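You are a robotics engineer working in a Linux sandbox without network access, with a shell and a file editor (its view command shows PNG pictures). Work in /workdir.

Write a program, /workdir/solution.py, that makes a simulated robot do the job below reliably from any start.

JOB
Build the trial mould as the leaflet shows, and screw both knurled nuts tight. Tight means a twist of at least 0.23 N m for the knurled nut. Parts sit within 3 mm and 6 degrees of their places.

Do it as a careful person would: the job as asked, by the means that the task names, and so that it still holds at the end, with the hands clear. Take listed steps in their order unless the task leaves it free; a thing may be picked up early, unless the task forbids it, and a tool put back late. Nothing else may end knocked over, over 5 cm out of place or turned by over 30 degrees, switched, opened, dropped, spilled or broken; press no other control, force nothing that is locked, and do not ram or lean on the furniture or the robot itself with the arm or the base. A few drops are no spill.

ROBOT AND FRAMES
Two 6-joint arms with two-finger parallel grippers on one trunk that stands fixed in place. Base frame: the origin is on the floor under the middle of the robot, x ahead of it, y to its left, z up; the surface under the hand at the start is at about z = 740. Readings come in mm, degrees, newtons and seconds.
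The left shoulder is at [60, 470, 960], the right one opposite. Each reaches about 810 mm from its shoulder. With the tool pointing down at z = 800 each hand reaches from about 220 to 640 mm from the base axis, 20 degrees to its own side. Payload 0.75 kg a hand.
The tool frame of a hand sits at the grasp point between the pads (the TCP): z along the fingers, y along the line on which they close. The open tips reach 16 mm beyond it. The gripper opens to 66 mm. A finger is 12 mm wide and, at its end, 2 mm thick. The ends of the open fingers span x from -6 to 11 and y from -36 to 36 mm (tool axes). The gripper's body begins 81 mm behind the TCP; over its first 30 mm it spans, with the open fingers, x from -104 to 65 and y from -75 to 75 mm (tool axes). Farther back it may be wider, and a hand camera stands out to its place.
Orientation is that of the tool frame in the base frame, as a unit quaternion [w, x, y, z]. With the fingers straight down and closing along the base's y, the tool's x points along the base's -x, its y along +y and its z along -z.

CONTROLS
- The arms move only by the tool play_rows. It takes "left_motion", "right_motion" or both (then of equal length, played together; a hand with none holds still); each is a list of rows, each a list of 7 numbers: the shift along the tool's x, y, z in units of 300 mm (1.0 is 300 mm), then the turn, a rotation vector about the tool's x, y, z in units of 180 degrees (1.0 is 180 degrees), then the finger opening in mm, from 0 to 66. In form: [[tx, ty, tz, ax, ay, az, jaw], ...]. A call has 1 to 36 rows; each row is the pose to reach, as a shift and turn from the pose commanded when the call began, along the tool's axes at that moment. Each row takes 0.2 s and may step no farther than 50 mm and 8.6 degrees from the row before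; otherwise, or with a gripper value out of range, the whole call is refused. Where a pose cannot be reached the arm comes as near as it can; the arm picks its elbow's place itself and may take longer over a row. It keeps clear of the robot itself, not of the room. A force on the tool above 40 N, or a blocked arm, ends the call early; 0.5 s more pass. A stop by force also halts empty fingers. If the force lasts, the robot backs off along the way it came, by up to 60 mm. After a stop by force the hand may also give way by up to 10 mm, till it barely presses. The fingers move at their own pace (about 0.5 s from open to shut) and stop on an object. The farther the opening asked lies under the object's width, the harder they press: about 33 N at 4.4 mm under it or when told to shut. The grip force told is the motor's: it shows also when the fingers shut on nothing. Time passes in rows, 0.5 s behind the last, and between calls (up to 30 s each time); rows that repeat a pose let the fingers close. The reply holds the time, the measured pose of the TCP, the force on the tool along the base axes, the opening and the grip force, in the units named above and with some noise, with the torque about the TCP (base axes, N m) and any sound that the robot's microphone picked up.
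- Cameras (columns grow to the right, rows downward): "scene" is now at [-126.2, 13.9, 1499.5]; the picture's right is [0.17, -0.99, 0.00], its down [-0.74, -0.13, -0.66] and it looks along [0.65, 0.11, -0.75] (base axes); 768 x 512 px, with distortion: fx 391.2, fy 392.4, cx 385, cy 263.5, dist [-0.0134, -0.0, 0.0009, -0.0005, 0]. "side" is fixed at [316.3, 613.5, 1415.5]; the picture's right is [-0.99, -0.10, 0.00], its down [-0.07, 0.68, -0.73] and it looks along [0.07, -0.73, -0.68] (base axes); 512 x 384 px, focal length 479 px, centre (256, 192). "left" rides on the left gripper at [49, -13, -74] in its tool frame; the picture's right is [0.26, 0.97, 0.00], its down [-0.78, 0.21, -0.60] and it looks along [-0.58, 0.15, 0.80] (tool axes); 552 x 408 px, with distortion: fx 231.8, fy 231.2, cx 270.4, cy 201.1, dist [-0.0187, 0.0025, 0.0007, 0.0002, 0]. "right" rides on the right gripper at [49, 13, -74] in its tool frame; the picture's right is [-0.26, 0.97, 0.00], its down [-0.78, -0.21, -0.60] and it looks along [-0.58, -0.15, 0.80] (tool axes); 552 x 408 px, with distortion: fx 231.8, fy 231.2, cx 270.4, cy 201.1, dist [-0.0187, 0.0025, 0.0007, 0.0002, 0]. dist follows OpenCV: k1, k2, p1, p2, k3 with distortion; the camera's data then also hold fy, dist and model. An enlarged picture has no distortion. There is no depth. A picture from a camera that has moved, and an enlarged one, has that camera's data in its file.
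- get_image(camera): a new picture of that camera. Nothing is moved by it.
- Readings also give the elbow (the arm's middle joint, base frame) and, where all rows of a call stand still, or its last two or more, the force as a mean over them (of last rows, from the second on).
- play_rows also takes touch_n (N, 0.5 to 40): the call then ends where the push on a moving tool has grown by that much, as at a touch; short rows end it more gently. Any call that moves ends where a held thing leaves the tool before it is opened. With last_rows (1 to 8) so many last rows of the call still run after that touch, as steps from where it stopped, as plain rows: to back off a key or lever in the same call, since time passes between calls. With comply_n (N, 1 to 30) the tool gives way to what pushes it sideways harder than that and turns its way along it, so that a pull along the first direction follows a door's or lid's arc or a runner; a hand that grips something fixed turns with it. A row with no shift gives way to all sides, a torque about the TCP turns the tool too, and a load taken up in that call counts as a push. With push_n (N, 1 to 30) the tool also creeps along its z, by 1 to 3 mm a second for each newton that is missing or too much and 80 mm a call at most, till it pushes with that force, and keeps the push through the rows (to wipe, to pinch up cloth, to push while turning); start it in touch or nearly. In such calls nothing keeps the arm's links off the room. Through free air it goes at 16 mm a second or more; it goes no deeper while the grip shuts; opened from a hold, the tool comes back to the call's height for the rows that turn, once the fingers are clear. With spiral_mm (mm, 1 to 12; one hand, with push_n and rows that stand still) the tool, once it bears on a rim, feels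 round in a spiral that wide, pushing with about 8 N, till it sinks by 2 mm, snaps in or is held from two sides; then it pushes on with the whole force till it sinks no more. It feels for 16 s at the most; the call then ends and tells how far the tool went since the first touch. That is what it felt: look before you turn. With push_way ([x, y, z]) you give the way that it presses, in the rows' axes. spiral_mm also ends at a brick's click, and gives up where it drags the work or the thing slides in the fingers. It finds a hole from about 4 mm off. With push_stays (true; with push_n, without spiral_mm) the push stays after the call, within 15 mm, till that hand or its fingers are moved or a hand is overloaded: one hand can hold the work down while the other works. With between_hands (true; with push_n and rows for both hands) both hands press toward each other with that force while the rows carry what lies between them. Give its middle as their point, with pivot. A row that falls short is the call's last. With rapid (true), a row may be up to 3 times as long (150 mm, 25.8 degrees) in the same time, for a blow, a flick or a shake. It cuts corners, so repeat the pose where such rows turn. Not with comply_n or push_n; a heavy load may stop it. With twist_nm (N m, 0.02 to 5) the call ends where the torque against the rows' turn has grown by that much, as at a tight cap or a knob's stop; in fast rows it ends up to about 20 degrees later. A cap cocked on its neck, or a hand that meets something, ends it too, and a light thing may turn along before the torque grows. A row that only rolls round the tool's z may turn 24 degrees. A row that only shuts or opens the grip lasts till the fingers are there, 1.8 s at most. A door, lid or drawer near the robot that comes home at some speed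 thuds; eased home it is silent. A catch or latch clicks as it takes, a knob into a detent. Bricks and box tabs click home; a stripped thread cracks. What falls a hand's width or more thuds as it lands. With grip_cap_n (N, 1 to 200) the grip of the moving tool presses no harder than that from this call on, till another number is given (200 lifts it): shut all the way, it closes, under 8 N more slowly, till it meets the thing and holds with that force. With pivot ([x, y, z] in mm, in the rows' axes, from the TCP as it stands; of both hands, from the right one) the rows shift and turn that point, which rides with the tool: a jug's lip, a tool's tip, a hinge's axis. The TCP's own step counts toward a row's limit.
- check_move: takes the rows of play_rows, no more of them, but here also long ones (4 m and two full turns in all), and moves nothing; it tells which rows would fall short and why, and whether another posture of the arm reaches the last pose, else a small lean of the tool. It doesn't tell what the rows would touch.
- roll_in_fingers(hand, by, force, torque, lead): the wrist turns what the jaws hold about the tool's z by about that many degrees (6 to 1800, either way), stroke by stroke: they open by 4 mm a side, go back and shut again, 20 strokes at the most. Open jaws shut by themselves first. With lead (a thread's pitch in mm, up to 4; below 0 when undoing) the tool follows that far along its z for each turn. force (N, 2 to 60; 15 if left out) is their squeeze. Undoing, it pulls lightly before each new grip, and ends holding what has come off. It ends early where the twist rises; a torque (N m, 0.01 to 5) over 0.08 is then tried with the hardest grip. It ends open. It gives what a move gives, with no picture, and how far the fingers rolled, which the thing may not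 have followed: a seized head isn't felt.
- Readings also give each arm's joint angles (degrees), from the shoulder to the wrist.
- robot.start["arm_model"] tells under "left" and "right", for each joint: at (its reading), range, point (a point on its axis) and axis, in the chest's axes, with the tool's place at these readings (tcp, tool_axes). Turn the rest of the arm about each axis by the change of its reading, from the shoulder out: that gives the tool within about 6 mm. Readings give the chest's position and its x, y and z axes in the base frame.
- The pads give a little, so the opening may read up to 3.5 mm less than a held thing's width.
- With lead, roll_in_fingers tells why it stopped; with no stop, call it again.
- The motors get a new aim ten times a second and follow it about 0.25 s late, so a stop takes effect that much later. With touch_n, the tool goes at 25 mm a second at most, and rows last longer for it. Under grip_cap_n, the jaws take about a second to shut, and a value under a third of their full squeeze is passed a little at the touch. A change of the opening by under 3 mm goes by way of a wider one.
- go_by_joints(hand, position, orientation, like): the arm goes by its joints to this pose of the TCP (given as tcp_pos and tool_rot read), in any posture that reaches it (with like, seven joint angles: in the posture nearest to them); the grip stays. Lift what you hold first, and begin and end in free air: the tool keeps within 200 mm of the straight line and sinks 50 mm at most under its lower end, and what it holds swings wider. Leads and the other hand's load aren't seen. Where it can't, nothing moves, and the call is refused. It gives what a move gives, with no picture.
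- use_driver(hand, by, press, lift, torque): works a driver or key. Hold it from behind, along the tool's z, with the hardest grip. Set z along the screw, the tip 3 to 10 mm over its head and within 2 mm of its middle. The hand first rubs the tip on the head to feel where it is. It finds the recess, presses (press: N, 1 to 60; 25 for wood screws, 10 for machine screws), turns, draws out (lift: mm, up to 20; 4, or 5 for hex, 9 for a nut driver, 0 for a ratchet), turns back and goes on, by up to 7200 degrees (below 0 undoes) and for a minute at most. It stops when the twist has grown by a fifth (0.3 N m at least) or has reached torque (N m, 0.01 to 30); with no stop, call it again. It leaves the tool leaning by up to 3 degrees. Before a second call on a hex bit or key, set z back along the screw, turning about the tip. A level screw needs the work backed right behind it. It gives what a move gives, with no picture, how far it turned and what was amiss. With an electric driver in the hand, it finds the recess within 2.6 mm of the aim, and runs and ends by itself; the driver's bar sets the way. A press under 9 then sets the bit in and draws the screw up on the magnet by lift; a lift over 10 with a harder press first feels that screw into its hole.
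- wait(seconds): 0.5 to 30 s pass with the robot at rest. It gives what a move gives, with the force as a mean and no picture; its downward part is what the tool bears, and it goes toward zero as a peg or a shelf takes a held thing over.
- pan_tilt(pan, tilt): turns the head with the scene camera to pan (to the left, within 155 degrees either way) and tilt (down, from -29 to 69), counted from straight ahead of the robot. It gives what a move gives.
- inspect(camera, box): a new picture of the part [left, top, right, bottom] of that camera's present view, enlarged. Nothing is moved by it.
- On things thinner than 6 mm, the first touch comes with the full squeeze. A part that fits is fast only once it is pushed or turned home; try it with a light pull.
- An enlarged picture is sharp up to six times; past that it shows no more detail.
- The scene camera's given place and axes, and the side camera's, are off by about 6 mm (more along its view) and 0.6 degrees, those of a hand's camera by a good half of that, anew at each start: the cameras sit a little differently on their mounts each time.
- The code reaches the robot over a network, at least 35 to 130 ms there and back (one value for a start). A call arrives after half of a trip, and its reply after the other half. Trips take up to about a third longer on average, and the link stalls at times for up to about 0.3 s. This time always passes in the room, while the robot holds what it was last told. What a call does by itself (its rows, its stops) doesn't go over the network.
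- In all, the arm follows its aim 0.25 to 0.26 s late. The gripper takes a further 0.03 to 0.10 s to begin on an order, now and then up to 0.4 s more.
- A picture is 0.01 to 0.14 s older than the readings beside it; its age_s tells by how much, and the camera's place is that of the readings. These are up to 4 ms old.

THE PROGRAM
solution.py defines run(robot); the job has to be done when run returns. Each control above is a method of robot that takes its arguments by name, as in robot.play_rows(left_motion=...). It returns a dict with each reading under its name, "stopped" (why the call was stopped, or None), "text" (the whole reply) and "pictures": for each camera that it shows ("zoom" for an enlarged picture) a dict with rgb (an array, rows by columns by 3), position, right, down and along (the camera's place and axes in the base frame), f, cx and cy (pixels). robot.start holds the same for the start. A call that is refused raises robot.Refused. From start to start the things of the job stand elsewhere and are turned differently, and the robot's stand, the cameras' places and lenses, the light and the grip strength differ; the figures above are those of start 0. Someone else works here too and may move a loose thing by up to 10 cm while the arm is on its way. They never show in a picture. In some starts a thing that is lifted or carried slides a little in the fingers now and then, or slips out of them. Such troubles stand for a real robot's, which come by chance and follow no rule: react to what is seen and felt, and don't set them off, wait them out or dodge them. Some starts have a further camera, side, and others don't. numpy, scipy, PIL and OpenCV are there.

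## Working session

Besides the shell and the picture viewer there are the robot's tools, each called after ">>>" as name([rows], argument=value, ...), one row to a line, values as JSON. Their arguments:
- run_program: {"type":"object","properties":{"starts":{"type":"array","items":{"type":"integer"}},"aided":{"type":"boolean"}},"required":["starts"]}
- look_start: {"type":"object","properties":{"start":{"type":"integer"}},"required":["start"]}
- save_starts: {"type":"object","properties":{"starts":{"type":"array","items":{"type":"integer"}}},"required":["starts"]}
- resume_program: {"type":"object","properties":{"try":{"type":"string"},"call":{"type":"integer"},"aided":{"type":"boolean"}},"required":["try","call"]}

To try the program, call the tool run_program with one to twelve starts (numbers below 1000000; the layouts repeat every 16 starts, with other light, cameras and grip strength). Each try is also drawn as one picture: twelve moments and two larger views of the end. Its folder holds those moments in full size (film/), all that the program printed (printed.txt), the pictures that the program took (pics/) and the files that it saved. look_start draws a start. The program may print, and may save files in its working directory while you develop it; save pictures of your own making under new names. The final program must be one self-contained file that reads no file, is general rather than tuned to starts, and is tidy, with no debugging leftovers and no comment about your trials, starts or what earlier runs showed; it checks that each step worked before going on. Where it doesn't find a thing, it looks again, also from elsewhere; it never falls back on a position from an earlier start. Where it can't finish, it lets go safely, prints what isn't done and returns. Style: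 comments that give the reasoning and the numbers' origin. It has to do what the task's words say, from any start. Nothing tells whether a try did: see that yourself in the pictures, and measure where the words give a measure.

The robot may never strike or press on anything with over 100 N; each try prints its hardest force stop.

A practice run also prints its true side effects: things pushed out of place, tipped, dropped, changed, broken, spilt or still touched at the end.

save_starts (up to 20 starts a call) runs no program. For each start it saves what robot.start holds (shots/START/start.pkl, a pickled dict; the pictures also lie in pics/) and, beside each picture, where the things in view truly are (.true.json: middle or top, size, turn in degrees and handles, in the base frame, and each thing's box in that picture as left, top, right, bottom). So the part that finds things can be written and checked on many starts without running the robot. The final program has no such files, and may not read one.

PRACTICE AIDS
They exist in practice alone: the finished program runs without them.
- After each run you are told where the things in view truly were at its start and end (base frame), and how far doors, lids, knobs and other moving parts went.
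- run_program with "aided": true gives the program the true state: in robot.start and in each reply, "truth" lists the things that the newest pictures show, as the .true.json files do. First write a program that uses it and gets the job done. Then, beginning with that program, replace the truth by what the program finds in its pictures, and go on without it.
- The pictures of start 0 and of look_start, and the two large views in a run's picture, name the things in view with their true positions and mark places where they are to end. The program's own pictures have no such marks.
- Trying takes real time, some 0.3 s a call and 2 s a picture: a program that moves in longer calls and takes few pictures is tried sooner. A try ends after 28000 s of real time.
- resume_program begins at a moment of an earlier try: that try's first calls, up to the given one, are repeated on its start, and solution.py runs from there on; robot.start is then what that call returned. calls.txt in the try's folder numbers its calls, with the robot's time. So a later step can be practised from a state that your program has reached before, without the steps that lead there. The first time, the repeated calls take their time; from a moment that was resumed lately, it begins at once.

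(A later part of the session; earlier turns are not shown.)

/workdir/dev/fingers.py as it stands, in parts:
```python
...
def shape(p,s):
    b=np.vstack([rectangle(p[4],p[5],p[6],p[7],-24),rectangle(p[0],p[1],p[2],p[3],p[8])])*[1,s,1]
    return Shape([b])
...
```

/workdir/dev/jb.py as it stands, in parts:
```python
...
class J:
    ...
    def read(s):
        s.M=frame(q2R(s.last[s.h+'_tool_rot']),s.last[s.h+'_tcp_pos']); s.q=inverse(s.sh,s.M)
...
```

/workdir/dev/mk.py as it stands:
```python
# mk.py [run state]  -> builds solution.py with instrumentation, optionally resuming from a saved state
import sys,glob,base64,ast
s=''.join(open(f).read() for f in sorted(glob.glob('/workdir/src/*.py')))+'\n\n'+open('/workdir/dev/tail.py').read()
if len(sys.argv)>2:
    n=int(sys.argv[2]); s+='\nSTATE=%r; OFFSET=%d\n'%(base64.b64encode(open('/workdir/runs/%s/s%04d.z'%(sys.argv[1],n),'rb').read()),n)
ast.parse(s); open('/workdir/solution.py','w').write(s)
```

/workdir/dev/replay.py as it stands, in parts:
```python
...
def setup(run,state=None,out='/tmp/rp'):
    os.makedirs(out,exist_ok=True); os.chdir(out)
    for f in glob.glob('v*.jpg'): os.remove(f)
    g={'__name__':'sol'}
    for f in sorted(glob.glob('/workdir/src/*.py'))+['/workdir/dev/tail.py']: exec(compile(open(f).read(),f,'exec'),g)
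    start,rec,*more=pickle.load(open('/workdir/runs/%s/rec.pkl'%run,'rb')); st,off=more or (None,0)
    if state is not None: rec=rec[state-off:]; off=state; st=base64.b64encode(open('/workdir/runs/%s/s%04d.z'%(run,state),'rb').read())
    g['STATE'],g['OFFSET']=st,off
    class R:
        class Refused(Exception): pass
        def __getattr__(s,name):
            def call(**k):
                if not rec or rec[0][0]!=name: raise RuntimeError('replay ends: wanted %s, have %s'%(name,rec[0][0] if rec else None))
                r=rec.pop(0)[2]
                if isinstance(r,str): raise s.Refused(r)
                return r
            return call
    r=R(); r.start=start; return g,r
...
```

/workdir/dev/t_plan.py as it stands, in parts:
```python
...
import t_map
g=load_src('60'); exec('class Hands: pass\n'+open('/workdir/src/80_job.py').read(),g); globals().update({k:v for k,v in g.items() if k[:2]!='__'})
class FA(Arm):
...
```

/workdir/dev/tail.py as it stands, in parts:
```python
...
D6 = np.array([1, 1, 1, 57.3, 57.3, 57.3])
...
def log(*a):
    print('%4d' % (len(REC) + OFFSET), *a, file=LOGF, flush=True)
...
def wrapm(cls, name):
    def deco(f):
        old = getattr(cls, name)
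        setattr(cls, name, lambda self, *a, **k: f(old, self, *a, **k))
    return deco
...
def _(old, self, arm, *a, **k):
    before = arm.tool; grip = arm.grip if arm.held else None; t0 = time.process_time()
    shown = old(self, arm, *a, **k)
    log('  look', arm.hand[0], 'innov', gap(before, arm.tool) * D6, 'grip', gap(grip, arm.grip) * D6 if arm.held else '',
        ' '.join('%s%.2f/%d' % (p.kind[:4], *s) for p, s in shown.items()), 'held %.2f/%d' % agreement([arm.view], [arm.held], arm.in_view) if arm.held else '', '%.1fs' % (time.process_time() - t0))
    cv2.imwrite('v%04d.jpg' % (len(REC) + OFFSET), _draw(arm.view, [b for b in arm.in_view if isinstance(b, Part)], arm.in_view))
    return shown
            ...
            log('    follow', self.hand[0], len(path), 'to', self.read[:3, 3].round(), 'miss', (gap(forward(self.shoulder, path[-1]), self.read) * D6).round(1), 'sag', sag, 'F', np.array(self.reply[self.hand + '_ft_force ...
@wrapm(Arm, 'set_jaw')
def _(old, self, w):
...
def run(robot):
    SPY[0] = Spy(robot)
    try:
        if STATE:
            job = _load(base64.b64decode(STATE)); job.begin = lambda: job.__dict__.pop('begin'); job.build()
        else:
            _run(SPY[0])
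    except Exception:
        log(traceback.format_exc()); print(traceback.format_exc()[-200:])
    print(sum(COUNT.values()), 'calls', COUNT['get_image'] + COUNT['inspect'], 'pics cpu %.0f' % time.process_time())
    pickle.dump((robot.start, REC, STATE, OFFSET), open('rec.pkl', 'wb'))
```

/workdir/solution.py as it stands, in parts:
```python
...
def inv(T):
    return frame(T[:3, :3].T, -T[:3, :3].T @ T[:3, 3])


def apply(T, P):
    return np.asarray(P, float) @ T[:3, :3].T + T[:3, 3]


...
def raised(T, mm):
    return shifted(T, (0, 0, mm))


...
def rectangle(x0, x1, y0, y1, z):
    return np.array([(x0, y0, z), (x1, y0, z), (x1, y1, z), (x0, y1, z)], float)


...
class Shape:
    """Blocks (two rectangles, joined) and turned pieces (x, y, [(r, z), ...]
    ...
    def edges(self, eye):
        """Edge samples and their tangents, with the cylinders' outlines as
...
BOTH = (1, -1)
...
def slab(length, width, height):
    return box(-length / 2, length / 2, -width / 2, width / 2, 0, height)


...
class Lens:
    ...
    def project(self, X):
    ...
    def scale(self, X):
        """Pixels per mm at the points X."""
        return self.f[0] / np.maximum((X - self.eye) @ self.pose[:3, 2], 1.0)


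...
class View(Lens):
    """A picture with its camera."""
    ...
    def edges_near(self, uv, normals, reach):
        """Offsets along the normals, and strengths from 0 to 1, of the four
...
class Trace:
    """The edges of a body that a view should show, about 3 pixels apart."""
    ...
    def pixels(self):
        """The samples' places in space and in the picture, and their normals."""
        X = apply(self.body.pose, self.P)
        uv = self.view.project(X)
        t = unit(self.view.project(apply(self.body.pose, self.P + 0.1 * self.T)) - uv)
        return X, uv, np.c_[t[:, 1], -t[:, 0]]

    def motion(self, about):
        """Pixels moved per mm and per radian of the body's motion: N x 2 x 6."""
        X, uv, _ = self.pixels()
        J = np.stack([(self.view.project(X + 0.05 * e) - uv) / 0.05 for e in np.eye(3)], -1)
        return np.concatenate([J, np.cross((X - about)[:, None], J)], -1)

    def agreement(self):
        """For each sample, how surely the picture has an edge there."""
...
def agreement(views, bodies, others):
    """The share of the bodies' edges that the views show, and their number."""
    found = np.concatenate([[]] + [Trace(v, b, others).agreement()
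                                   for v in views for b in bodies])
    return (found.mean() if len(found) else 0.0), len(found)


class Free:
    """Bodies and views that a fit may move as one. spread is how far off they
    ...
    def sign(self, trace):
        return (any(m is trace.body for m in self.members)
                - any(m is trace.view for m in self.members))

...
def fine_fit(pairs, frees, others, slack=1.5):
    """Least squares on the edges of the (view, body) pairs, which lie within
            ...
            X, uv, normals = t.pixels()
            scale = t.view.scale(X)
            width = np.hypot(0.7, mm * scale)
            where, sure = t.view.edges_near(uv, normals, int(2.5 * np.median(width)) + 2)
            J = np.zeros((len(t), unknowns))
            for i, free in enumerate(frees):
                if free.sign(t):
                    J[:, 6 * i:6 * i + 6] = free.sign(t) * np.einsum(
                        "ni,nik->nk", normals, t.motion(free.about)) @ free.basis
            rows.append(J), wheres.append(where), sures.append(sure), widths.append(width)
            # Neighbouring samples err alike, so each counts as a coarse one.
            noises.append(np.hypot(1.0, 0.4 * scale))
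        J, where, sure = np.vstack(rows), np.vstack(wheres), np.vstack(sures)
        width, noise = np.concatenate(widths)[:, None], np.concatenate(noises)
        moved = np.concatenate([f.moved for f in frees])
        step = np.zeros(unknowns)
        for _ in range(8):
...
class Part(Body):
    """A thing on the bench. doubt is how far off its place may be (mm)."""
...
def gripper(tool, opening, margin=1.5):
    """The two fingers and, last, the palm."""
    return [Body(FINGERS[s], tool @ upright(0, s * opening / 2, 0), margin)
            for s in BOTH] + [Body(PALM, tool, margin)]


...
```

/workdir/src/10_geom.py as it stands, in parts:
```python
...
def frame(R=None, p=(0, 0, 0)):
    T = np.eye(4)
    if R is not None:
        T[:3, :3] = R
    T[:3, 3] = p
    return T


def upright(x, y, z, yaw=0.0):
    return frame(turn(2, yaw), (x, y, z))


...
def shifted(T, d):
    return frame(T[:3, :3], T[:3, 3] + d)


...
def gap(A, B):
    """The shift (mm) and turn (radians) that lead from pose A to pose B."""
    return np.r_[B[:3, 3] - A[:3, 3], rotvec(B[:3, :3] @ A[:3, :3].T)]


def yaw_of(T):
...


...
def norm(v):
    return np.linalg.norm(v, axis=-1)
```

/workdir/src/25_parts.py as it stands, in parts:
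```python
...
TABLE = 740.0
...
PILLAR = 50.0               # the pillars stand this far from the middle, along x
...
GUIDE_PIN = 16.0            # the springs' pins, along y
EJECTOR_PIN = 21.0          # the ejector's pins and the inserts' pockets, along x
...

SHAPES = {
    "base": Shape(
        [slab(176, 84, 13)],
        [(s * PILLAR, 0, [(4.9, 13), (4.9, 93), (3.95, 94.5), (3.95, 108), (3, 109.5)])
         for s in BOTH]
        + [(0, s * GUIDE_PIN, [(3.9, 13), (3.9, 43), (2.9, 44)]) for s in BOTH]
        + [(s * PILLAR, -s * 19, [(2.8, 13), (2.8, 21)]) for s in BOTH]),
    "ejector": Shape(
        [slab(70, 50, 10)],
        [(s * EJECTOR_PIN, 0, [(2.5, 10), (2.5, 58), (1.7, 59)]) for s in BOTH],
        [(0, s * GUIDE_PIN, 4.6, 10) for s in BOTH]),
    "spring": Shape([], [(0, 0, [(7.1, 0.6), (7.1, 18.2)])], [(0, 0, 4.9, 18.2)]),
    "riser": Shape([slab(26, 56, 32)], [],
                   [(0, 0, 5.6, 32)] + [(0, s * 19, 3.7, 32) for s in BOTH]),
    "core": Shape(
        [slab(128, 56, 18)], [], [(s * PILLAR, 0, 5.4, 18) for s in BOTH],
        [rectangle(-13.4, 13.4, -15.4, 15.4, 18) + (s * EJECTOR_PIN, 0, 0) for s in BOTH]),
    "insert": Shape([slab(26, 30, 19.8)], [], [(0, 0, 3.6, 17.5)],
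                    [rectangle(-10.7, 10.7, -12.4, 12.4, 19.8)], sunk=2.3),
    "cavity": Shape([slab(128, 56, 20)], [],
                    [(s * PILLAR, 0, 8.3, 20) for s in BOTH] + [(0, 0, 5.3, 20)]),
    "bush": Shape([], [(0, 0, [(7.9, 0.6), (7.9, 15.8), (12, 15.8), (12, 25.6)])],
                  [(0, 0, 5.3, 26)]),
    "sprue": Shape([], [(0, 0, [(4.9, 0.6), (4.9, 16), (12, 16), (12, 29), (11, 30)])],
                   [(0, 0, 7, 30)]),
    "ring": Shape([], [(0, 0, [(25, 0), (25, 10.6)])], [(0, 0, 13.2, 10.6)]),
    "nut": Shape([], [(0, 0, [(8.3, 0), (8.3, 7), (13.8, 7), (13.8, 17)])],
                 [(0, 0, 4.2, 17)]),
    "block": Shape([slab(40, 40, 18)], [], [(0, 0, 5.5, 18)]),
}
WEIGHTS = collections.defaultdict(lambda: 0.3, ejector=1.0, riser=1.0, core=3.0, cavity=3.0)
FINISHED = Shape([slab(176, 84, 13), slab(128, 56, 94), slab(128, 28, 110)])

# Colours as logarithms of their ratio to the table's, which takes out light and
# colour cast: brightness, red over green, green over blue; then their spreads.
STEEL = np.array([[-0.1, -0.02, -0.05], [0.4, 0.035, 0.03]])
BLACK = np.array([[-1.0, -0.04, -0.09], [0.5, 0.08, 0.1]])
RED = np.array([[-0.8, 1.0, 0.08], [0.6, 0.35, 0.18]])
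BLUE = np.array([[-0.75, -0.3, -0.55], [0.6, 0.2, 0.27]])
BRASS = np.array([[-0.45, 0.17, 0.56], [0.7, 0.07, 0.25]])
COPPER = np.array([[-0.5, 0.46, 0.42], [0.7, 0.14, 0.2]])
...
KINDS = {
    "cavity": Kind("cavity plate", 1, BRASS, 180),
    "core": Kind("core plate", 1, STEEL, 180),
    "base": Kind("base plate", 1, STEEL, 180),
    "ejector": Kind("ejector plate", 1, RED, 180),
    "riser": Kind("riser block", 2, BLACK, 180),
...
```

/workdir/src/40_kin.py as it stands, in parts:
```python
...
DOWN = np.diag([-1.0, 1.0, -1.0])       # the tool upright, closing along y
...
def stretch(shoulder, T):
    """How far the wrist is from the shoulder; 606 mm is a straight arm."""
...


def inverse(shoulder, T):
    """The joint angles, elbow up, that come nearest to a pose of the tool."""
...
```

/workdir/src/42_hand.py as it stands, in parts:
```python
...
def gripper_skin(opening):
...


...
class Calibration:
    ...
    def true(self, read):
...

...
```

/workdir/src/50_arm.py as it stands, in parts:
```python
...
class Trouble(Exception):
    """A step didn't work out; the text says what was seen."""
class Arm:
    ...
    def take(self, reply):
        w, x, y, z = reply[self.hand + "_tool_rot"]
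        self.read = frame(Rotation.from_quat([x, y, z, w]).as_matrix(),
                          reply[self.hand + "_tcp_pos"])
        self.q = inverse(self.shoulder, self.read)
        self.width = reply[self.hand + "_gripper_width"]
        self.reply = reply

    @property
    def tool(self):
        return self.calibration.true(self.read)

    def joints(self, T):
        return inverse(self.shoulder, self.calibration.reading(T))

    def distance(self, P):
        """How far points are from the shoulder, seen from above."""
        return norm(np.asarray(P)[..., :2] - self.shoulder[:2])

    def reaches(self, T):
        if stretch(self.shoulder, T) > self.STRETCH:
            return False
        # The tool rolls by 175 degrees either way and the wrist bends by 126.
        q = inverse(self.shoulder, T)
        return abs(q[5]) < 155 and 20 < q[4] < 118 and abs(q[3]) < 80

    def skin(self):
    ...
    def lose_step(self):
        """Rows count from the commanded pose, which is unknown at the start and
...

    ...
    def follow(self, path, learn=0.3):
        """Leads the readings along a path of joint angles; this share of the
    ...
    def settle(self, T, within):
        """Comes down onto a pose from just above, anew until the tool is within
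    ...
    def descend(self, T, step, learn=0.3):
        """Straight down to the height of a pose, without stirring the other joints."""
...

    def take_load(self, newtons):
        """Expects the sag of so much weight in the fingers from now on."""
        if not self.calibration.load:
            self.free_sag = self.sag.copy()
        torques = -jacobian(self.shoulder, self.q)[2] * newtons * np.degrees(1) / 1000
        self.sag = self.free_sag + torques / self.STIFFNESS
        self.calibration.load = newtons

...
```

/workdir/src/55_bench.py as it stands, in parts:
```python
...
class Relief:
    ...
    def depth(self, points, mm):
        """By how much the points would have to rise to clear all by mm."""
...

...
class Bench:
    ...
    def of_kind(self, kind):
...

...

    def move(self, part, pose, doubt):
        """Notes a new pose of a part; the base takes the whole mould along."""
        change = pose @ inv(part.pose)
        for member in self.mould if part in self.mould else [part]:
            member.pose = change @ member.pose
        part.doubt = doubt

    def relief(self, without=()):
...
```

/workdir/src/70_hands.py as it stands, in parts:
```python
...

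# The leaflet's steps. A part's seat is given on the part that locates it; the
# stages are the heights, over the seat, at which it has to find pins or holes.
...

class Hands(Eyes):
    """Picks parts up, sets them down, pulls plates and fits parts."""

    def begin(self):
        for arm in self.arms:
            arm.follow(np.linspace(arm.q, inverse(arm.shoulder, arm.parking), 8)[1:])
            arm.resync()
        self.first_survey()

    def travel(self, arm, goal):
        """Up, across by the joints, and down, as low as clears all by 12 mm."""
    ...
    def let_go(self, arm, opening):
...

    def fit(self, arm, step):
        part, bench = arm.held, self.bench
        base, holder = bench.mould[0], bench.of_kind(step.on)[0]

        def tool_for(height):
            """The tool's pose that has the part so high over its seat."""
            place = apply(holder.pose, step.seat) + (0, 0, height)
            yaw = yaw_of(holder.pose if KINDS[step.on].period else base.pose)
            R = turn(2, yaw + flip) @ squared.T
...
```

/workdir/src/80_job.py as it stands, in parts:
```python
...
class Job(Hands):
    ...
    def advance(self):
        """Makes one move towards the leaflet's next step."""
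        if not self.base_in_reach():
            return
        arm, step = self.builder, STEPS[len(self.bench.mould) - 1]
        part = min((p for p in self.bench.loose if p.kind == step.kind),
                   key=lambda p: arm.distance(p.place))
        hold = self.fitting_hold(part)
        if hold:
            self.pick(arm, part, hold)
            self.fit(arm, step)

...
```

View /tmp/a.png

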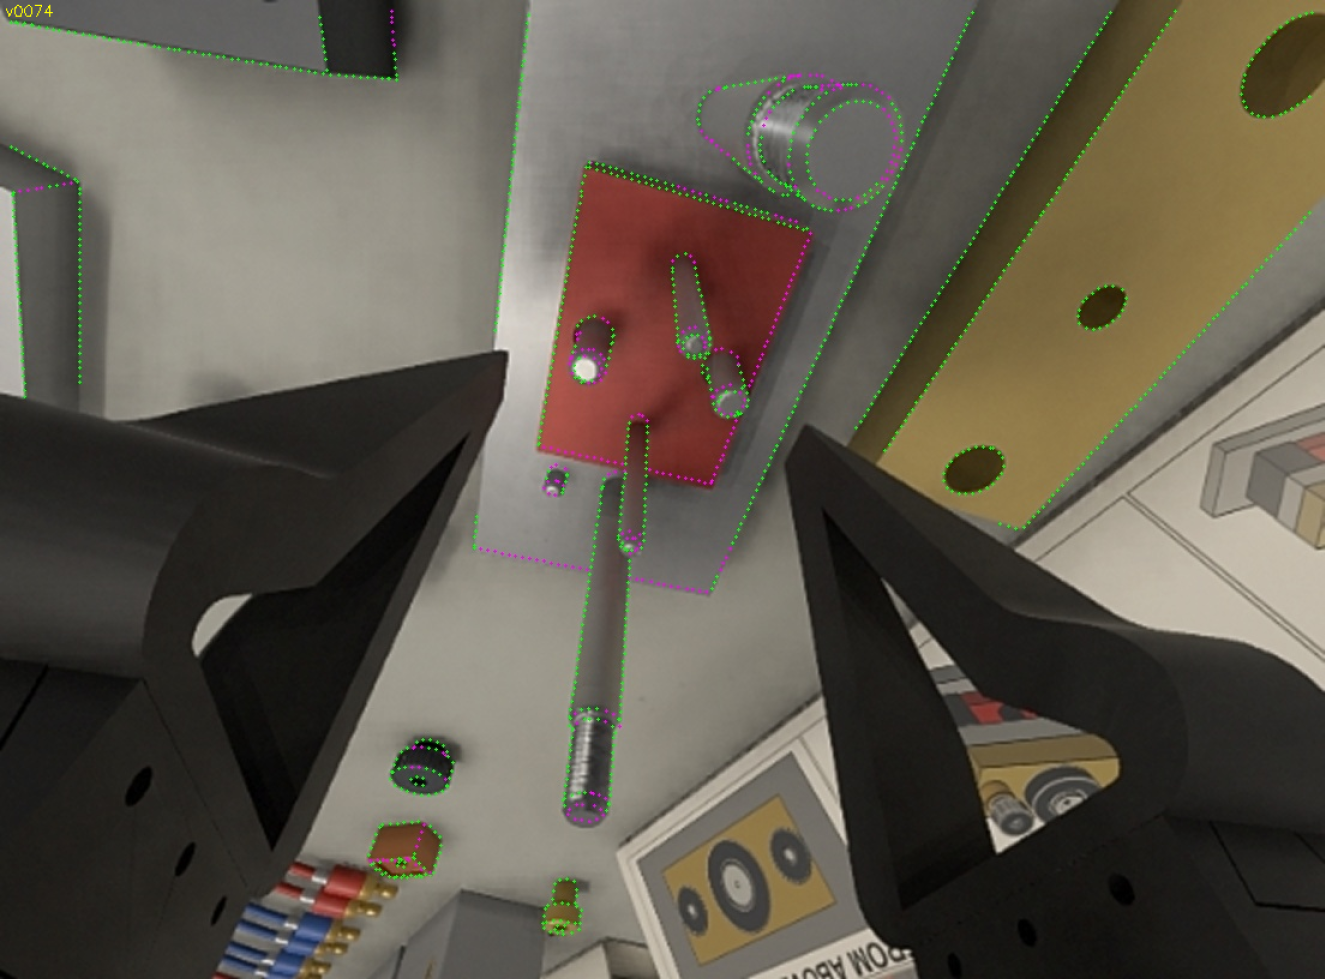

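```bash
cd /workdir; cat > dev/t_shape.py <<'E'
# bundle fit of shape parameters on the looks of recorded runs: t_shape.py collect RUN.. | t_shape.py fit kind..
import sys,pickle,os,glob,numpy as np
sys.path.insert(0,'/workdir/dev'); import replay
from scipy.spatial import cKDTree
if sys.argv[1]=='collect':
    for run in sys.argv[2:]:
        g={'__name__':'sol'}; out=[]
        g,r=replay.setup(run)
        if os.environ.get('OWN'): # the run's own program
            exec(compile(open('/workdir/runs/%s/solution.py'%run).read(),'s','exec'),g)
        old=g['Eyes'].look
        def look(self,arm,*a,**k):
            s=old(self,arm,*a,**k); v=arm.view
            out.append(dict(pic=dict(rgb=v.rgb,f=v.f[0],fy=v.f[1],cx=v.centre[0]+.5,cy=v.centre[1]+.5,dist=v.dist),pose=v.pose.copy(),
                parts=[(p.kind,p.pose.copy(),'held' if p is arm.held else 'mould' if p in self.bench.mould[1:] else 'loose') for p in self.bench.parts],tool=arm.tool,width=arm.width))
            return s
        g['Eyes'].look=look; g['run'](r); pickle.dump(out,open('/tmp/looks_%s.pkl'%run,'wb')); print(len(out))
    sys.exit()
g={'__name__':'sol'}
for f in sorted(glob.glob('/workdir/src/*.py')): exec(compile(open(f).read(),f,'exec'),g)
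globals().update({k:v for k,v in g.items() if not k.startswith('__')})
MAKE={
 'base':(lambda p:Shape([slab(p['L'],p['W'],p['h'])],[(s*p['px'],0,[(p['pr'],p['h']),(p['pr'],p['sh']),(p['tr'],p['sh']+p['shc']),(p['tr'],p['tip']-p['tc']),(p['tipr'],p['tip'])]) for s in BOTH]
   +[(0,s*p['gy'],[(p['gr'],p['h']),(p['gr'],p['gz']-p['gc']),(p['gtr'],p['gz'])]) for s in BOTH]+[(s*p['px'],-s*p['dy'],[(p['dr'],p['h']),(p['dr'],p['dz']-1),(p['dtr'],p['dz'])]) for s in BOTH]),
   dict(L=176,W=84,h=16,px=50,pr=4.9,sh=94,tr=3.95,shc=1,tip=111,tc=1,tipr=3.2,gy=16,gr=3.9,gz=46,gc=1.2,gtr=2.9,dy=19,dr=2.8,dz=23,dtr=2)),
 'ejector':(lambda p:Shape([slab(p['L'],p['W'],p['h'])],[(s*p['px'],0,[(p['pr'],p['h']),(p['pr'],p['tip']-1),(p['tipr'],p['tip'])]) for s in BOTH],[(0,s*p['gy'],p['gr'],p['h']) for s in BOTH]),
   dict(L=70,W=50,h=11,px=21,pr=2.5,tip=59.5,tipr=1.7,gy=16,gr=4.6)),
 'spring':(lambda p:Shape([],[(0,0,[(p['r'],p['z0']),(p['r'],p['h'])])],[(0,0,p['ri'],p['h'])]),dict(r=7.1,z0=.6,h=18.2,ri=4.9)),
 'riser':(lambda p:Shape([slab(p['L'],p['W'],p['h'])],[],[(0,0,p['r'],p['h'])]+[(0,s*p['dy'],p['dr'],p['h']) for s in BOTH]),dict(L=26,W=56,h=32,r=5.6,dy=19,dr=3.7)),
 'core':(lambda p:Shape([slab(p['L'],p['W'],p['h'])],[],[(s*p['px'],0,p['r'],p['h']) for s in BOTH],[rectangle(-p['a'],p['a'],-p['b'],p['b'],p['h'])+(s*p['ex'],0,0) for s in BOTH]),dict(L=128,W=56,h=18,px=50,r=5.4,a=13.4,b=15.4,ex=21)),
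 'insert':(lambda p:Shape([slab(p['L'],p['W'],p['h'])],[],[(0,0,p['r'],p['rz'])],[rectangle(-p['a'],p['a'],-p['b'],p['b'],p['h'])],sunk=2.3),dict(L=26,W=30,h=19.8,r=3.6,rz=17.5,a=10.7,b=12.4)),
 'cavity':(lambda p:Shape([slab(p['L'],p['W'],p['h'])],[],[(s*p['px'],0,p['r'],p['h']) for s in BOTH]+[(0,0,p['rm'],p['h'])]),dict(L=128,W=56,h=20,px=50,r=8.3,rm=5.3)),
 'bush':(lambda p:Shape([],[(0,0,[(p['r'],p['z0']),(p['r'],p['z1']),(p['R'],p['z1']),(p['R'],p['z2'])])],[(0,0,p['ri'],p['h'])]),dict(r=7.9,z0=.6,z1=15.8,R=12,z2=25.6,ri=5.3,h=26)),
 'sprue':(lambda p:Shape([],[(0,0,[(p['r'],p['z0']),(p['r'],p['z1']),(p['R'],p['z1']),(p['R'],p['z2']),(p['R2'],p['h'])])],[(0,0,p['ri'],p['h'])]),dict(r=4.9,z0=.6,z1=16,R=12,z2=29,R2=11,ri=7,h=30)),
 'ring':(lambda p:Shape([],[(0,0,[(p['R'],p['z0']),(p['R'],p['h'])])],[(0,0,p['ri'],p['h'])]),dict(R=25,z0=0.01,h=10.6,ri=13.2)),
 'nut':(lambda p:Shape([],[(0,0,[(p['r'],p['z0']),(p['r'],p['z1']),(p['R'],p['z1']),(p['R'],p['h'])])],[(0,0,p['ri'],p['h'])]),dict(r=8.3,z0=.01,z1=7,R=13.8,h=17,ri=4.2)),
 'block':(lambda p:Shape([slab(p['L'],p['W'],p['h'])],[],[(0,0,p['r'],p['h'])]),dict(L=40,W=40,h=18,r=5.5)),
}
looks=[l for f in glob.glob('/tmp/looks_*.pkl') for l in pickle.load(open(f,'rb'))]
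P={k:dict(v[1]) for k,v in MAKE.items()}; names=[(k,n) for k in P for n in P[k]]
first=np.array([P[k][n] for k,n in names],float)
# the outer sizes are known
prior=np.array([0.15 if n in('L','W') or (n in('h','tip') and k in('riser','core','cavity','block')) else 1.5 for k,n in names])
for l in looks:
    l['view']=View(l['pic'],l['pose']); l['b']=[]
    for k,T,w in l['parts']:
        p=Part(k,T); p.w=w; l['b'].append(p)
        if w=='mould' and os.environ.get('RAISE'): p.pose=raised(T,3+(k=='spring')*1.5)
for it in range(4):
    S={k:MAKE[k][0](P[k]) for k in P}; S2={(k,n):MAKE[k][0](dict(P[k],**{n:P[k][n]+0.15})) for k,n in names}
    H=np.diag(prior**-2.); b=(first-[P[k][n] for k,n in names])/prior**2; agree={}
    for l in looks:
        v=l['view']
        for p in l['b']: p.shape=S[p.kind]
        every=l['b']+gripper(l['tool'],l['width'])[:2]
        ps=[p for p in l['b'] if len(Trace(v,p,every))>=40]
        frees=[Free([v],l['tool'][:3,3],np.array([2,2,2,.5,.5,.5]))]+[Free([p],p.middle,np.array([1,1,{'loose':0,'mould':2,'held':2}[p.w],p.w=='held',p.w=='held',1.])) for p in ps]
        fine_fit([(v,p) for p in ps],frees,every,1.5 if it==0 else 0.7)
        n0=6*len(frees); A=np.zeros((n0+len(names),)*2); c=np.zeros(len(A)); A[:n0,:n0]=np.eye(n0)
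        for p in ps:
            t=Trace(v,p,every)
            if not len(t): continue
            X,uv,nm=t.pixels(); sc=v.scale(X); wd=np.hypot(.7,[1,.6,.4,.3][it]*sc)
            where,sure=v.edges_near(uv,nm,int(2.5*np.median(wd))+2)
            ch=sure*np.exp(-.5*(where/wd[:,None])**2); tot=ch.sum(1)+1e-9; aim=(ch*where).sum(1)/tot; w=tot/(tot+.3)/np.hypot(1,.4*sc)**2
            J=np.zeros((len(t),len(A)))
            for i,f in enumerate(frees):
                if f.sign(t): J[:,6*i:6*i+6]=f.sign(t)*np.einsum('ni,nik->nk',nm,t.motion(f.about))@f.basis
            eye=apply(inv(p.pose),v.eye)
            for j,(k,n) in enumerate(names):
                if k==p.kind:
                    Q,T=S2[k,n].edges(eye); _,ix=cKDTree(np.c_[Q,.6*np.abs(T)]).query(np.c_[t.P,.6*np.abs(t.T)])
                    d=Q[ix]-t.P; d-=(d*T[ix]).sum(1)[:,None]*T[ix]
                    J[:,n0+j]=((v.project(apply(p.pose,t.P+d))-uv)*nm).sum(1)/.15
            A+=(J.T*w)@J; c+=(J.T*w)@aim; agree.setdefault(p.kind,[]).append(t.agreement())
        K=np.linalg.solve(A[:n0,:n0],A[:n0,n0:]); H+=A[n0:,n0:]-A[n0:,:n0]@K; b+=c[n0:]-K.T@c[:n0]
    d=np.linalg.solve(H,b)*1.3; sd=np.sqrt(np.diag(np.linalg.inv(H)))
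    for (k,n),x in zip(names,d): P[k][n]+=x
    print(it,{k:round(np.concatenate(a).mean(),2).item() for k,a in agree.items()},flush=True)
for k in P: print(k,' '.join('%s=%.1f%s'%(n,P[k][n],'?' if sd[names.index((k,n))]>.25 else '') for n in P[k]))
E
time python dev/t_shape.py collect 015_start1 015_start2 015_start14 2>&1 | grep -v "^ " | cut -c1-100; time RAISE=1 python dev/t_shape.py fit
```

```text
sol.Trouble: the left arm was stopped: stopped in row 11 (left hand): the force on the tool passed i

211 calls 40 pics cpu 38
37
sol.Trouble: the right arm was stopped: stopped in row 4 (right hand): the held thing left the tool;

63 calls 8 pics cpu 56
5

sol.Trouble: the ejector plate isn't where it was

57 calls 10 pics cpu 75
7
0 {'cavity': 0.89, 'base': 0.67, 'riser': 0.81, 'block': 0.78, 'insert': 0.73, 'nut': 0.74, 'bush': 0.8, 'spring': 0.78, 'sprue': 0.7, 'core': 0.88, 'ejector': 0.75, 'ring': 0.82}
1 {'cavity': 0.89, 'base': 0.7, 'riser': 0.81, 'block': 0.84, 'insert': 0.75, 'nut': 0.76, 'bush': 0.82, 'spring': 0.79, 'sprue': 0.76, 'core': 0.88, 'ejector': 0.75, 'ring': 0.84}
2 {'cavity': 0.89, 'base': 0.7, 'riser': 0.81, 'block': 0.85, 'insert': 0.75, 'nut': 0.76, 'bush': 0.82, 'spring': 0.81, 'sprue': 0.76, 'core': 0.88, 'ejector': 0.76, 'ring': 0.84}
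3 {'cavity': 0.89, 'base': 0.7, 'riser': 0.81, 'block': 0.85, 'insert': 0.75, 'nut': 0.77, 'bush': 0.83, 'spring': 0.81, 'sprue': 0.76, 'core': 0.88, 'ejector': 0.76, 'ring': 0.84}
base L=176.1 W=83.7 h=14.6 px=50.3 pr=4.9 sh=94.1 tr=4.0 shc=-0.3 tip=110.6 tc=1.1 tipr=3.5 gy=16.1 gr=3.6 gz=44.1 gc=-0.2 gtr=3.0 dy=18.9 dr=2.0 dz=22.1 dtr=1.8
ejector L=69.9 W=50.1 h=11.6 px=21.1 pr=2.4 tip=59.5 tipr=1.6 gy=16.0 gr=4.6
spring r=7.1 z0=0.5? h=18.5? ri=5.1
riser L=25.8 W=55.8 h=31.9 r=5.5 dy=19.0 dr=3.6
core L=128.1 W=56.1 h=18.1 px=50.0 r=5.3 a=13.3 b=15.3 ex=21.0
insert L=25.9 W=30.0 h=19.2 r=3.8 rz=16.8 a=11.5 b=12.6
cavity L=128.0 W=56.0 h=20.0 px=50.0 r=8.2 rm=5.2
bush r=7.9 z0=0.7? z1=15.4? R=11.7 z2=25.7? ri=5.3 h=26.0?
sprue r=4.9 z0=0.6? z1=14.8 R=11.3 z2=29.5 R2=11.1 ri=7.0? h=29.6
ring R=24.9 z0=-0.0 h=10.3 ri=12.6
nut r=8.2? z0=-0.3? z1=6.9 R=14.0 h=16.4 ri=4.0
block L=40.1 W=40.2 h=18.9 r=5.5
real	1m6.543s
user	1m14.550s
sys	0m0.800s

real	0m39.762s
user	1m17.551s
sys	0m0.108s
```

```bash
cd /workdir; python - <<'E'
import pickle,cv2,numpy as np
L=pickle.load(open('/tmp/looks_015_start1.pkl','rb'))
ims=[]
for i in (4,5,10,22):
    im=(255*(L[i]['pic']['rgb'][:,:,::-1]/255.)**0.7).astype(np.uint8); ims.append(cv2.resize(im,None,fx=1.3,fy=1.3,interpolation=cv2.INTER_CUBIC))
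cv2.imwrite('/tmp/a.png',np.vstack([np.hstack(ims[:2]),np.hstack(ims[2:])]))
E
```

```text
(no output)
```

View /tmp/a.png

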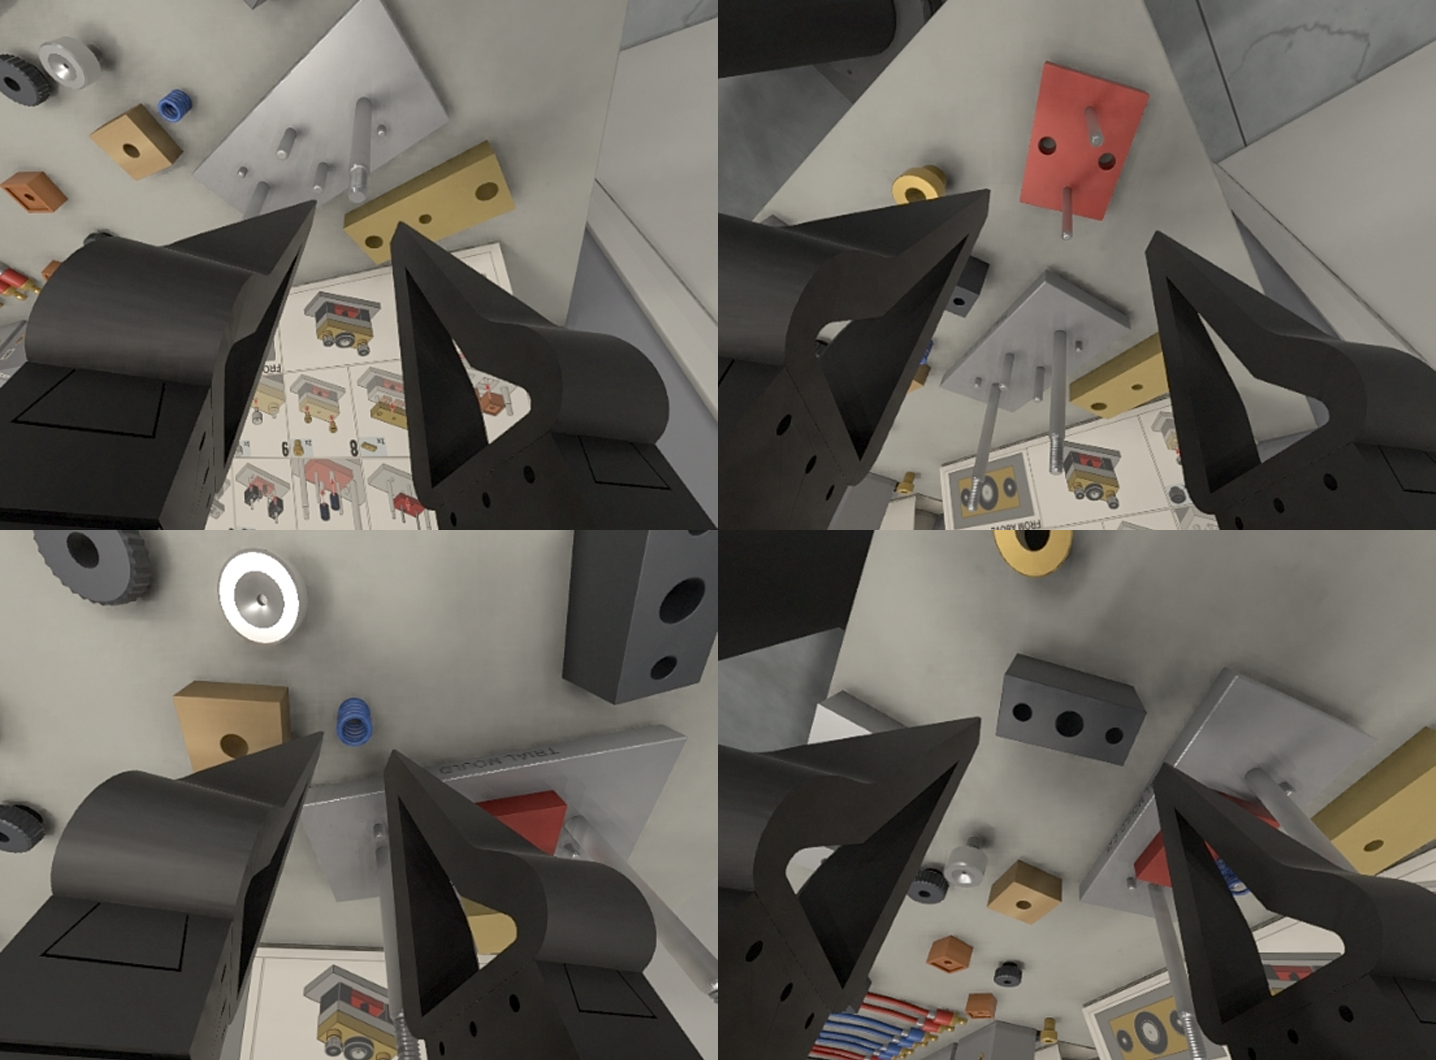

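```bash
cd /workdir
python - <<'E'
p='src/25_parts.py'; s=open(p).read()
a=s.index('SHAPES = {'); b=s.index('# Colours as')
s=s[:a]+'''SHAPES = {
    "base": Shape(
        [slab(176, 84, 15)],
        [(s * PILLAR, 0, [(4.9, 16), (4.9, 94), (4, 94), (4, 109.7), (3.4, 110.8)]) for s in BOTH]
        + [(0, s * GUIDE_PIN, [(3.7, 16), (3.7, 43.6), (3, 44.4)]) for s in BOTH]
        + [(s * PILLAR, -s * 19, [(2.2, 16), (2.2, 22)]) for s in BOTH]),
    "ejector": Shape(
        [slab(70, 50, 11.7)],
        [(s * EJECTOR_PIN, 0, [(2.4, 11.7), (2.4, 58.5), (1.6, 59.5)]) for s in BOTH],
        [(0, s * GUIDE_PIN, 4.6, 11.7) for s in BOTH]),
    "spring": Shape([], [(0, 0, [(7.1, 0.5), (7.1, 18.6)])], [(0, 0, 5.1, 18.6)]),
    "riser": Shape([slab(26, 56, 32)], [],
                   [(0, 0, 5.5, 32)] + [(0, s * 19, 3.6, 32) for s in BOTH]),
    "core": Shape(
        [slab(128, 56, 18)], [], [(s * PILLAR, 0, 5.3, 18) for s in BOTH],
        [rectangle(-13.3, 13.3, -15.3, 15.3, 18) + (s * EJECTOR_PIN, 0, 0) for s in BOTH]),
    "insert": Shape([slab(26, 30, 19.5)], [], [(0, 0, 3.7, 17)],
                    [rectangle(-11, 11, -12.6, 12.6, 19.5)], sunk=2.5),
    "cavity": Shape([slab(128, 56, 20)], [],
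                    [(s * PILLAR, 0, 8.2, 20) for s in BOTH] + [(0, 0, 5.2, 20)]),
    "bush": Shape([], [(0, 0, [(7.9, 0.6), (7.9, 15.8), (11.9, 15.8), (11.9, 25.7)])],
                  [(0, 0, 5.3, 26)]),
    "sprue": Shape([], [(0, 0, [(4.9, 0.6), (4.9, 15.5), (11.8, 15.5), (11.8, 29), (11, 29.7)])],
                   [(0, 0, 7, 29.7)]),
    "ring": Shape([], [(0, 0, [(24.9, 0), (24.9, 10.4)])], [(0, 0, 12.7, 10.4)]),
    "nut": Shape([], [(0, 0, [(8.2, 0), (8.2, 7), (13.9, 7), (13.9, 16.6)])],
                 [(0, 0, 4, 16.6)]),
    "block": Shape([slab(40, 40, 19)], [], [(0, 0, 5.5, 19)]),
}
TALLEST = 60.0              # of the loose parts
PILLAR_TOP = 111.0
WEIGHTS = collections.defaultdict(lambda: 0.3, ejector=1.0, riser=1.0, core=3.0, cavity=3.0)
FINISHED = Shape([slab(176, 84, 16), slab(128, 56, 97), slab(128, 28, 113)])

# The leaflet's steps. A part's seat is given on the part that locates it; entry
# is the height over the seat at which it first meets pins or the rim of a hole.
Step = collections.namedtuple("Step", "kind on seat entry")
STEPS = (
    [Step("ejector", "base", (0, 0, 16), 28.5)]
    + [Step("spring", "base", (0, s * GUIDE_PIN, 28), 16.5) for s in BOTH]
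    + [Step("riser", "base", (s * PILLAR, 0, 16), 95) for s in BOTH]
    + [Step("core", "base", (0, 0, 48), 63)]
    + [Step("insert", "core", (s * EJECTOR_PIN, 0, 6), 21.5) for s in BOTH]
    + [Step("cavity", "base", (0, 0, 66), 45)]
    + [Step("bush", "base", (s * PILLAR, 0, 70), 41) for s in BOTH]
    + [Step("sprue", "cavity", (0, 0, 4.5), 15.5)]
    + [Step("ring", "sprue", (0, 0, 15.5), 14.5)]
    + [Step("nut", "base", (s * PILLAR, 0, 96), 15) for s in BOTH])

'''+s[b:]
open(p,'w').write(s)

p='src/55_bench.py'; s=open(p).read()
s=s.replace('''    def move(self, part, pose, doubt):''','''    @property
    def step(self):
        """The leaflet's next step, or None."""
        return STEPS[len(self.mould) - 1] if len(self.mould) <= len(STEPS) else None

    def seat(self, step):
        holder = self.of_kind(step.on)[0]
        yaw = yaw_of(holder.pose if KINDS[step.on].period else self.mould[0].pose)
        return upright(*apply(holder.pose, step.seat), yaw)

    def move(self, part, pose, doubt):''')
open(p,'w').write(s)

p='src/50_arm.py'; s=open(p).read()
s=s.replace('''    def take_load(self, newtons):''','''    def stir(self, radius, depth):
        """One round of a spiral, aimed so far below where the tool is now."""
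        tool, turns = self.tool, np.linspace(0, 1.25, 11)[1:]
        offsets = np.c_[np.cos(2 * np.pi * turns), np.sin(2 * np.pi * turns)]
        offsets *= radius * np.minimum(1, 4 * turns)[:, None]
        self.follow([self.joints(shifted(tool, (x, y, -depth))) for x, y in offsets], learn=0)

    def relax(self):
        """Stops pressing on whatever the tool touches."""
        self.follow([self.q], learn=0)

    def take_load(self, newtons):''')
open(p,'w').write(s)

p='src/70_hands.py'; s=open(p).read()
a=s.index("# The leaflet's steps."); b=s.index('class Hands')
s=s[:a]+s[b:]
a=s.index("    def fit(self, arm, step):")
s=s[:a]+'''    def sink(self, arm, floor, firm):
        """Lowers the held part onto its pins, till its underside is at the height
        floor; firm if it is to rest on something there.

        The arm yields about 0.7 N a millimetre, so steps of 9 mm press no harder
        than 7 N. Where the part stalls on a rim, it is stirred round till it drops in.
        """
        def left():
            return (arm.tool @ arm.grip)[2, 3] - floor

        radii = []
        while left() > 1.8 or firm:
            before, step = left(), min(9, left() + 4 * firm)
            arm.descend(raised(arm.tool, -step), 2.5, learn=0)
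            if left() < 1.8:
                firm = False
            elif before - left() > 0.5 * step:
                radii = []
            elif len(radii) < 5:
                radii.append(2.5 + 1.2 * len(radii))
                arm.stir(radii[-1], 6)
            else:
                raise Trouble(f"the {arm.held.name} stuck {left():.1f} mm short")

    def screw(self, arm):
        for _ in range(6):
            arm.take(self.robot.roll_in_fingers(hand=arm.hand, by=1800, force=15, torque=0.3, lead=1.25))
            if "twist" in arm.reply["text"]:
                break
        arm.lose_step()
        arm.jaw = arm.width
        arm.held = None

    def fit(self, arm, step):
        """Brings the held part over its seat, threads it on and lets it go there."""
        part, bench = arm.held, self.bench

        def tool_for(height, flip):
            return bench.seat(step) @ upright(0, 0, height, flip) @ inv(arm.grip)

        # A round part is held with the fingers across the mould, like the others.
        if not KINDS[part.kind].period:
            arm.grip = arm.grip @ upright(0, 0, 0, yaw_of(inv(arm.grip) @ frame(DOWN)))
        flip = min((0, 180), key=lambda flip: abs(inverse(arm.shoulder, tool_for(0, flip))[5]))
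        top = TABLE + PILLAR_TOP - bench.seat(step)[2, 3]
        over = tool_for(top + 14, flip)
        if part.shape.radius > 60:
            # A plate hides the mould from the camera, so that is looked at from the side.
            self.travel(arm, min((over @ upright(0, s * 62, 0) for s in BOTH),
                                 key=lambda T: stretch(arm.shoulder, T)))
            self.look(arm)
        self.travel(arm, over)
        self.look(arm)
        if top > step.entry + 10:
            arm.settle(tool_for(max(step.entry, top - 30) + 6, flip), 1.5)
            self.look(arm)
        for _ in range(3):
            arm.settle(tool_for(step.entry + 4, flip), 0.7)
            self.look(arm)
            if norm(gap(arm.tool, tool_for(0, flip))[:2]) < 0.9:
                break
        seat = bench.seat(step)
        if part.kind == "nut":
            arm.descend(tool_for(step.entry - 5, flip), 2.5, learn=0)
            self.screw(arm)
        else:
            # Where the hand can't follow it all the way, the part slides home by itself.
            opening = min(66, arm.width + 8)
            short = bench.relief([part]).depth(apply(tool_for(0, flip), gripper_skin(opening)), 1.5)
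            self.sink(arm, seat[2, 3] + (short + 1.5) * (short > 2), short <= 2)
            arm.take_load(0)
            arm.relax()
            self.let_go(arm, opening)
        part.pose, part.doubt = seat, 0.7
        bench.mould.append(part)
        bench.mould[0].doubt = 1.0
        arm.move(raised(arm.tool, 35), 8, learn=0)
        self.look(arm)
'''
open(p,'w').write(s)
p='src/80_job.py'; s=open(p).read()
s=s.replace("arm, step = self.builder, STEPS[len(self.bench.mould) - 1]","arm, step = self.builder, self.bench.step")
open(p,'w').write(s)

p='dev/tail.py'; s=open(p).read()
s=s.replace("log(traceback.format_exc()); print(traceback.format_exc()[-200:])","log('CRASH', ' < '.join('%s:%d' % (f.name, f.lineno) for f in traceback.extract_tb(sys.exc_info()[2])[::-1] if f.name not in ('_', '<lambda>')), repr(sys.exc_info()[1])); print(repr(sys.exc_info()[1])[:200])")
s=s.replace("@wrapm(Arm, 'set_jaw')","""@wrapm(Arm, 'stir')
def _(old, self, r, d):
    b = self.read; old(self, r, d); log('  STIR', r, 'at %.1f' % ((self.calibration.true(b) @ self.grip)[2, 3] - TABLE), 'moved', gap(b, self.read) * D6)
@wrapm(Hands, 'sink')
def _(old, self, arm, floor, firm):
    log('  sink', arm.held.kind, 'off', (gap(self.bench.seat(self.bench.step), arm.tool @ arm.grip) * D6)[:5])
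    old(self, arm, floor, firm); log('  sunk', floor - TABLE, firm, (gap(self.bench.seat(self.bench.step), arm.tool @ arm.grip) * D6)[:5])
@wrapm(Arm, 'set_jaw')""")
s=s.replace("""' '.join('%s%.2f/%d' % (p.kind[:4], *s) for p, s in shown.items()), 'held %.2f/%d' % agreement([arm.view], [arm.held], arm.in_view) if arm.held else '', '%.1fs' % (time.process_time() - t0))""",
"""'held %.2f/%d' % agreement([arm.view], [arm.held], arm.in_view) if arm.held else '', ' '.join('%s%d/%d' % (p.kind[:2].upper() if p in self.bench.mould else p.kind[:2], 100 * s[0], s[1]) for p, s in shown.items()))""")
open(p,'w').write(s)
E
cat > dev/lg.sh <<'E'
#!/bin/bash
# lg.sh RUN [from [to]] : the log without sags; lg.sh RUN -s : only the main lines
f=/workdir/runs/$1/log.txt
if [ "$2" = -s ]; then grep -v "^.... *follow\|^.... *jaw\|^.... *look" $f | cut -c1-${W:-170}; else
awk -v a=${2:-0} -v b=${3:-99999} '$1>=a && $1<=b' $f | sed 's/ sag \[[^]]*\]//; s/ *follow / /; s/  */ /g; s/\[ /[/g' | cut -c1-${W:-170}; fi
E
chmod +x dev/lg.sh; python dev/mk.py
```

```text
(no output)
```

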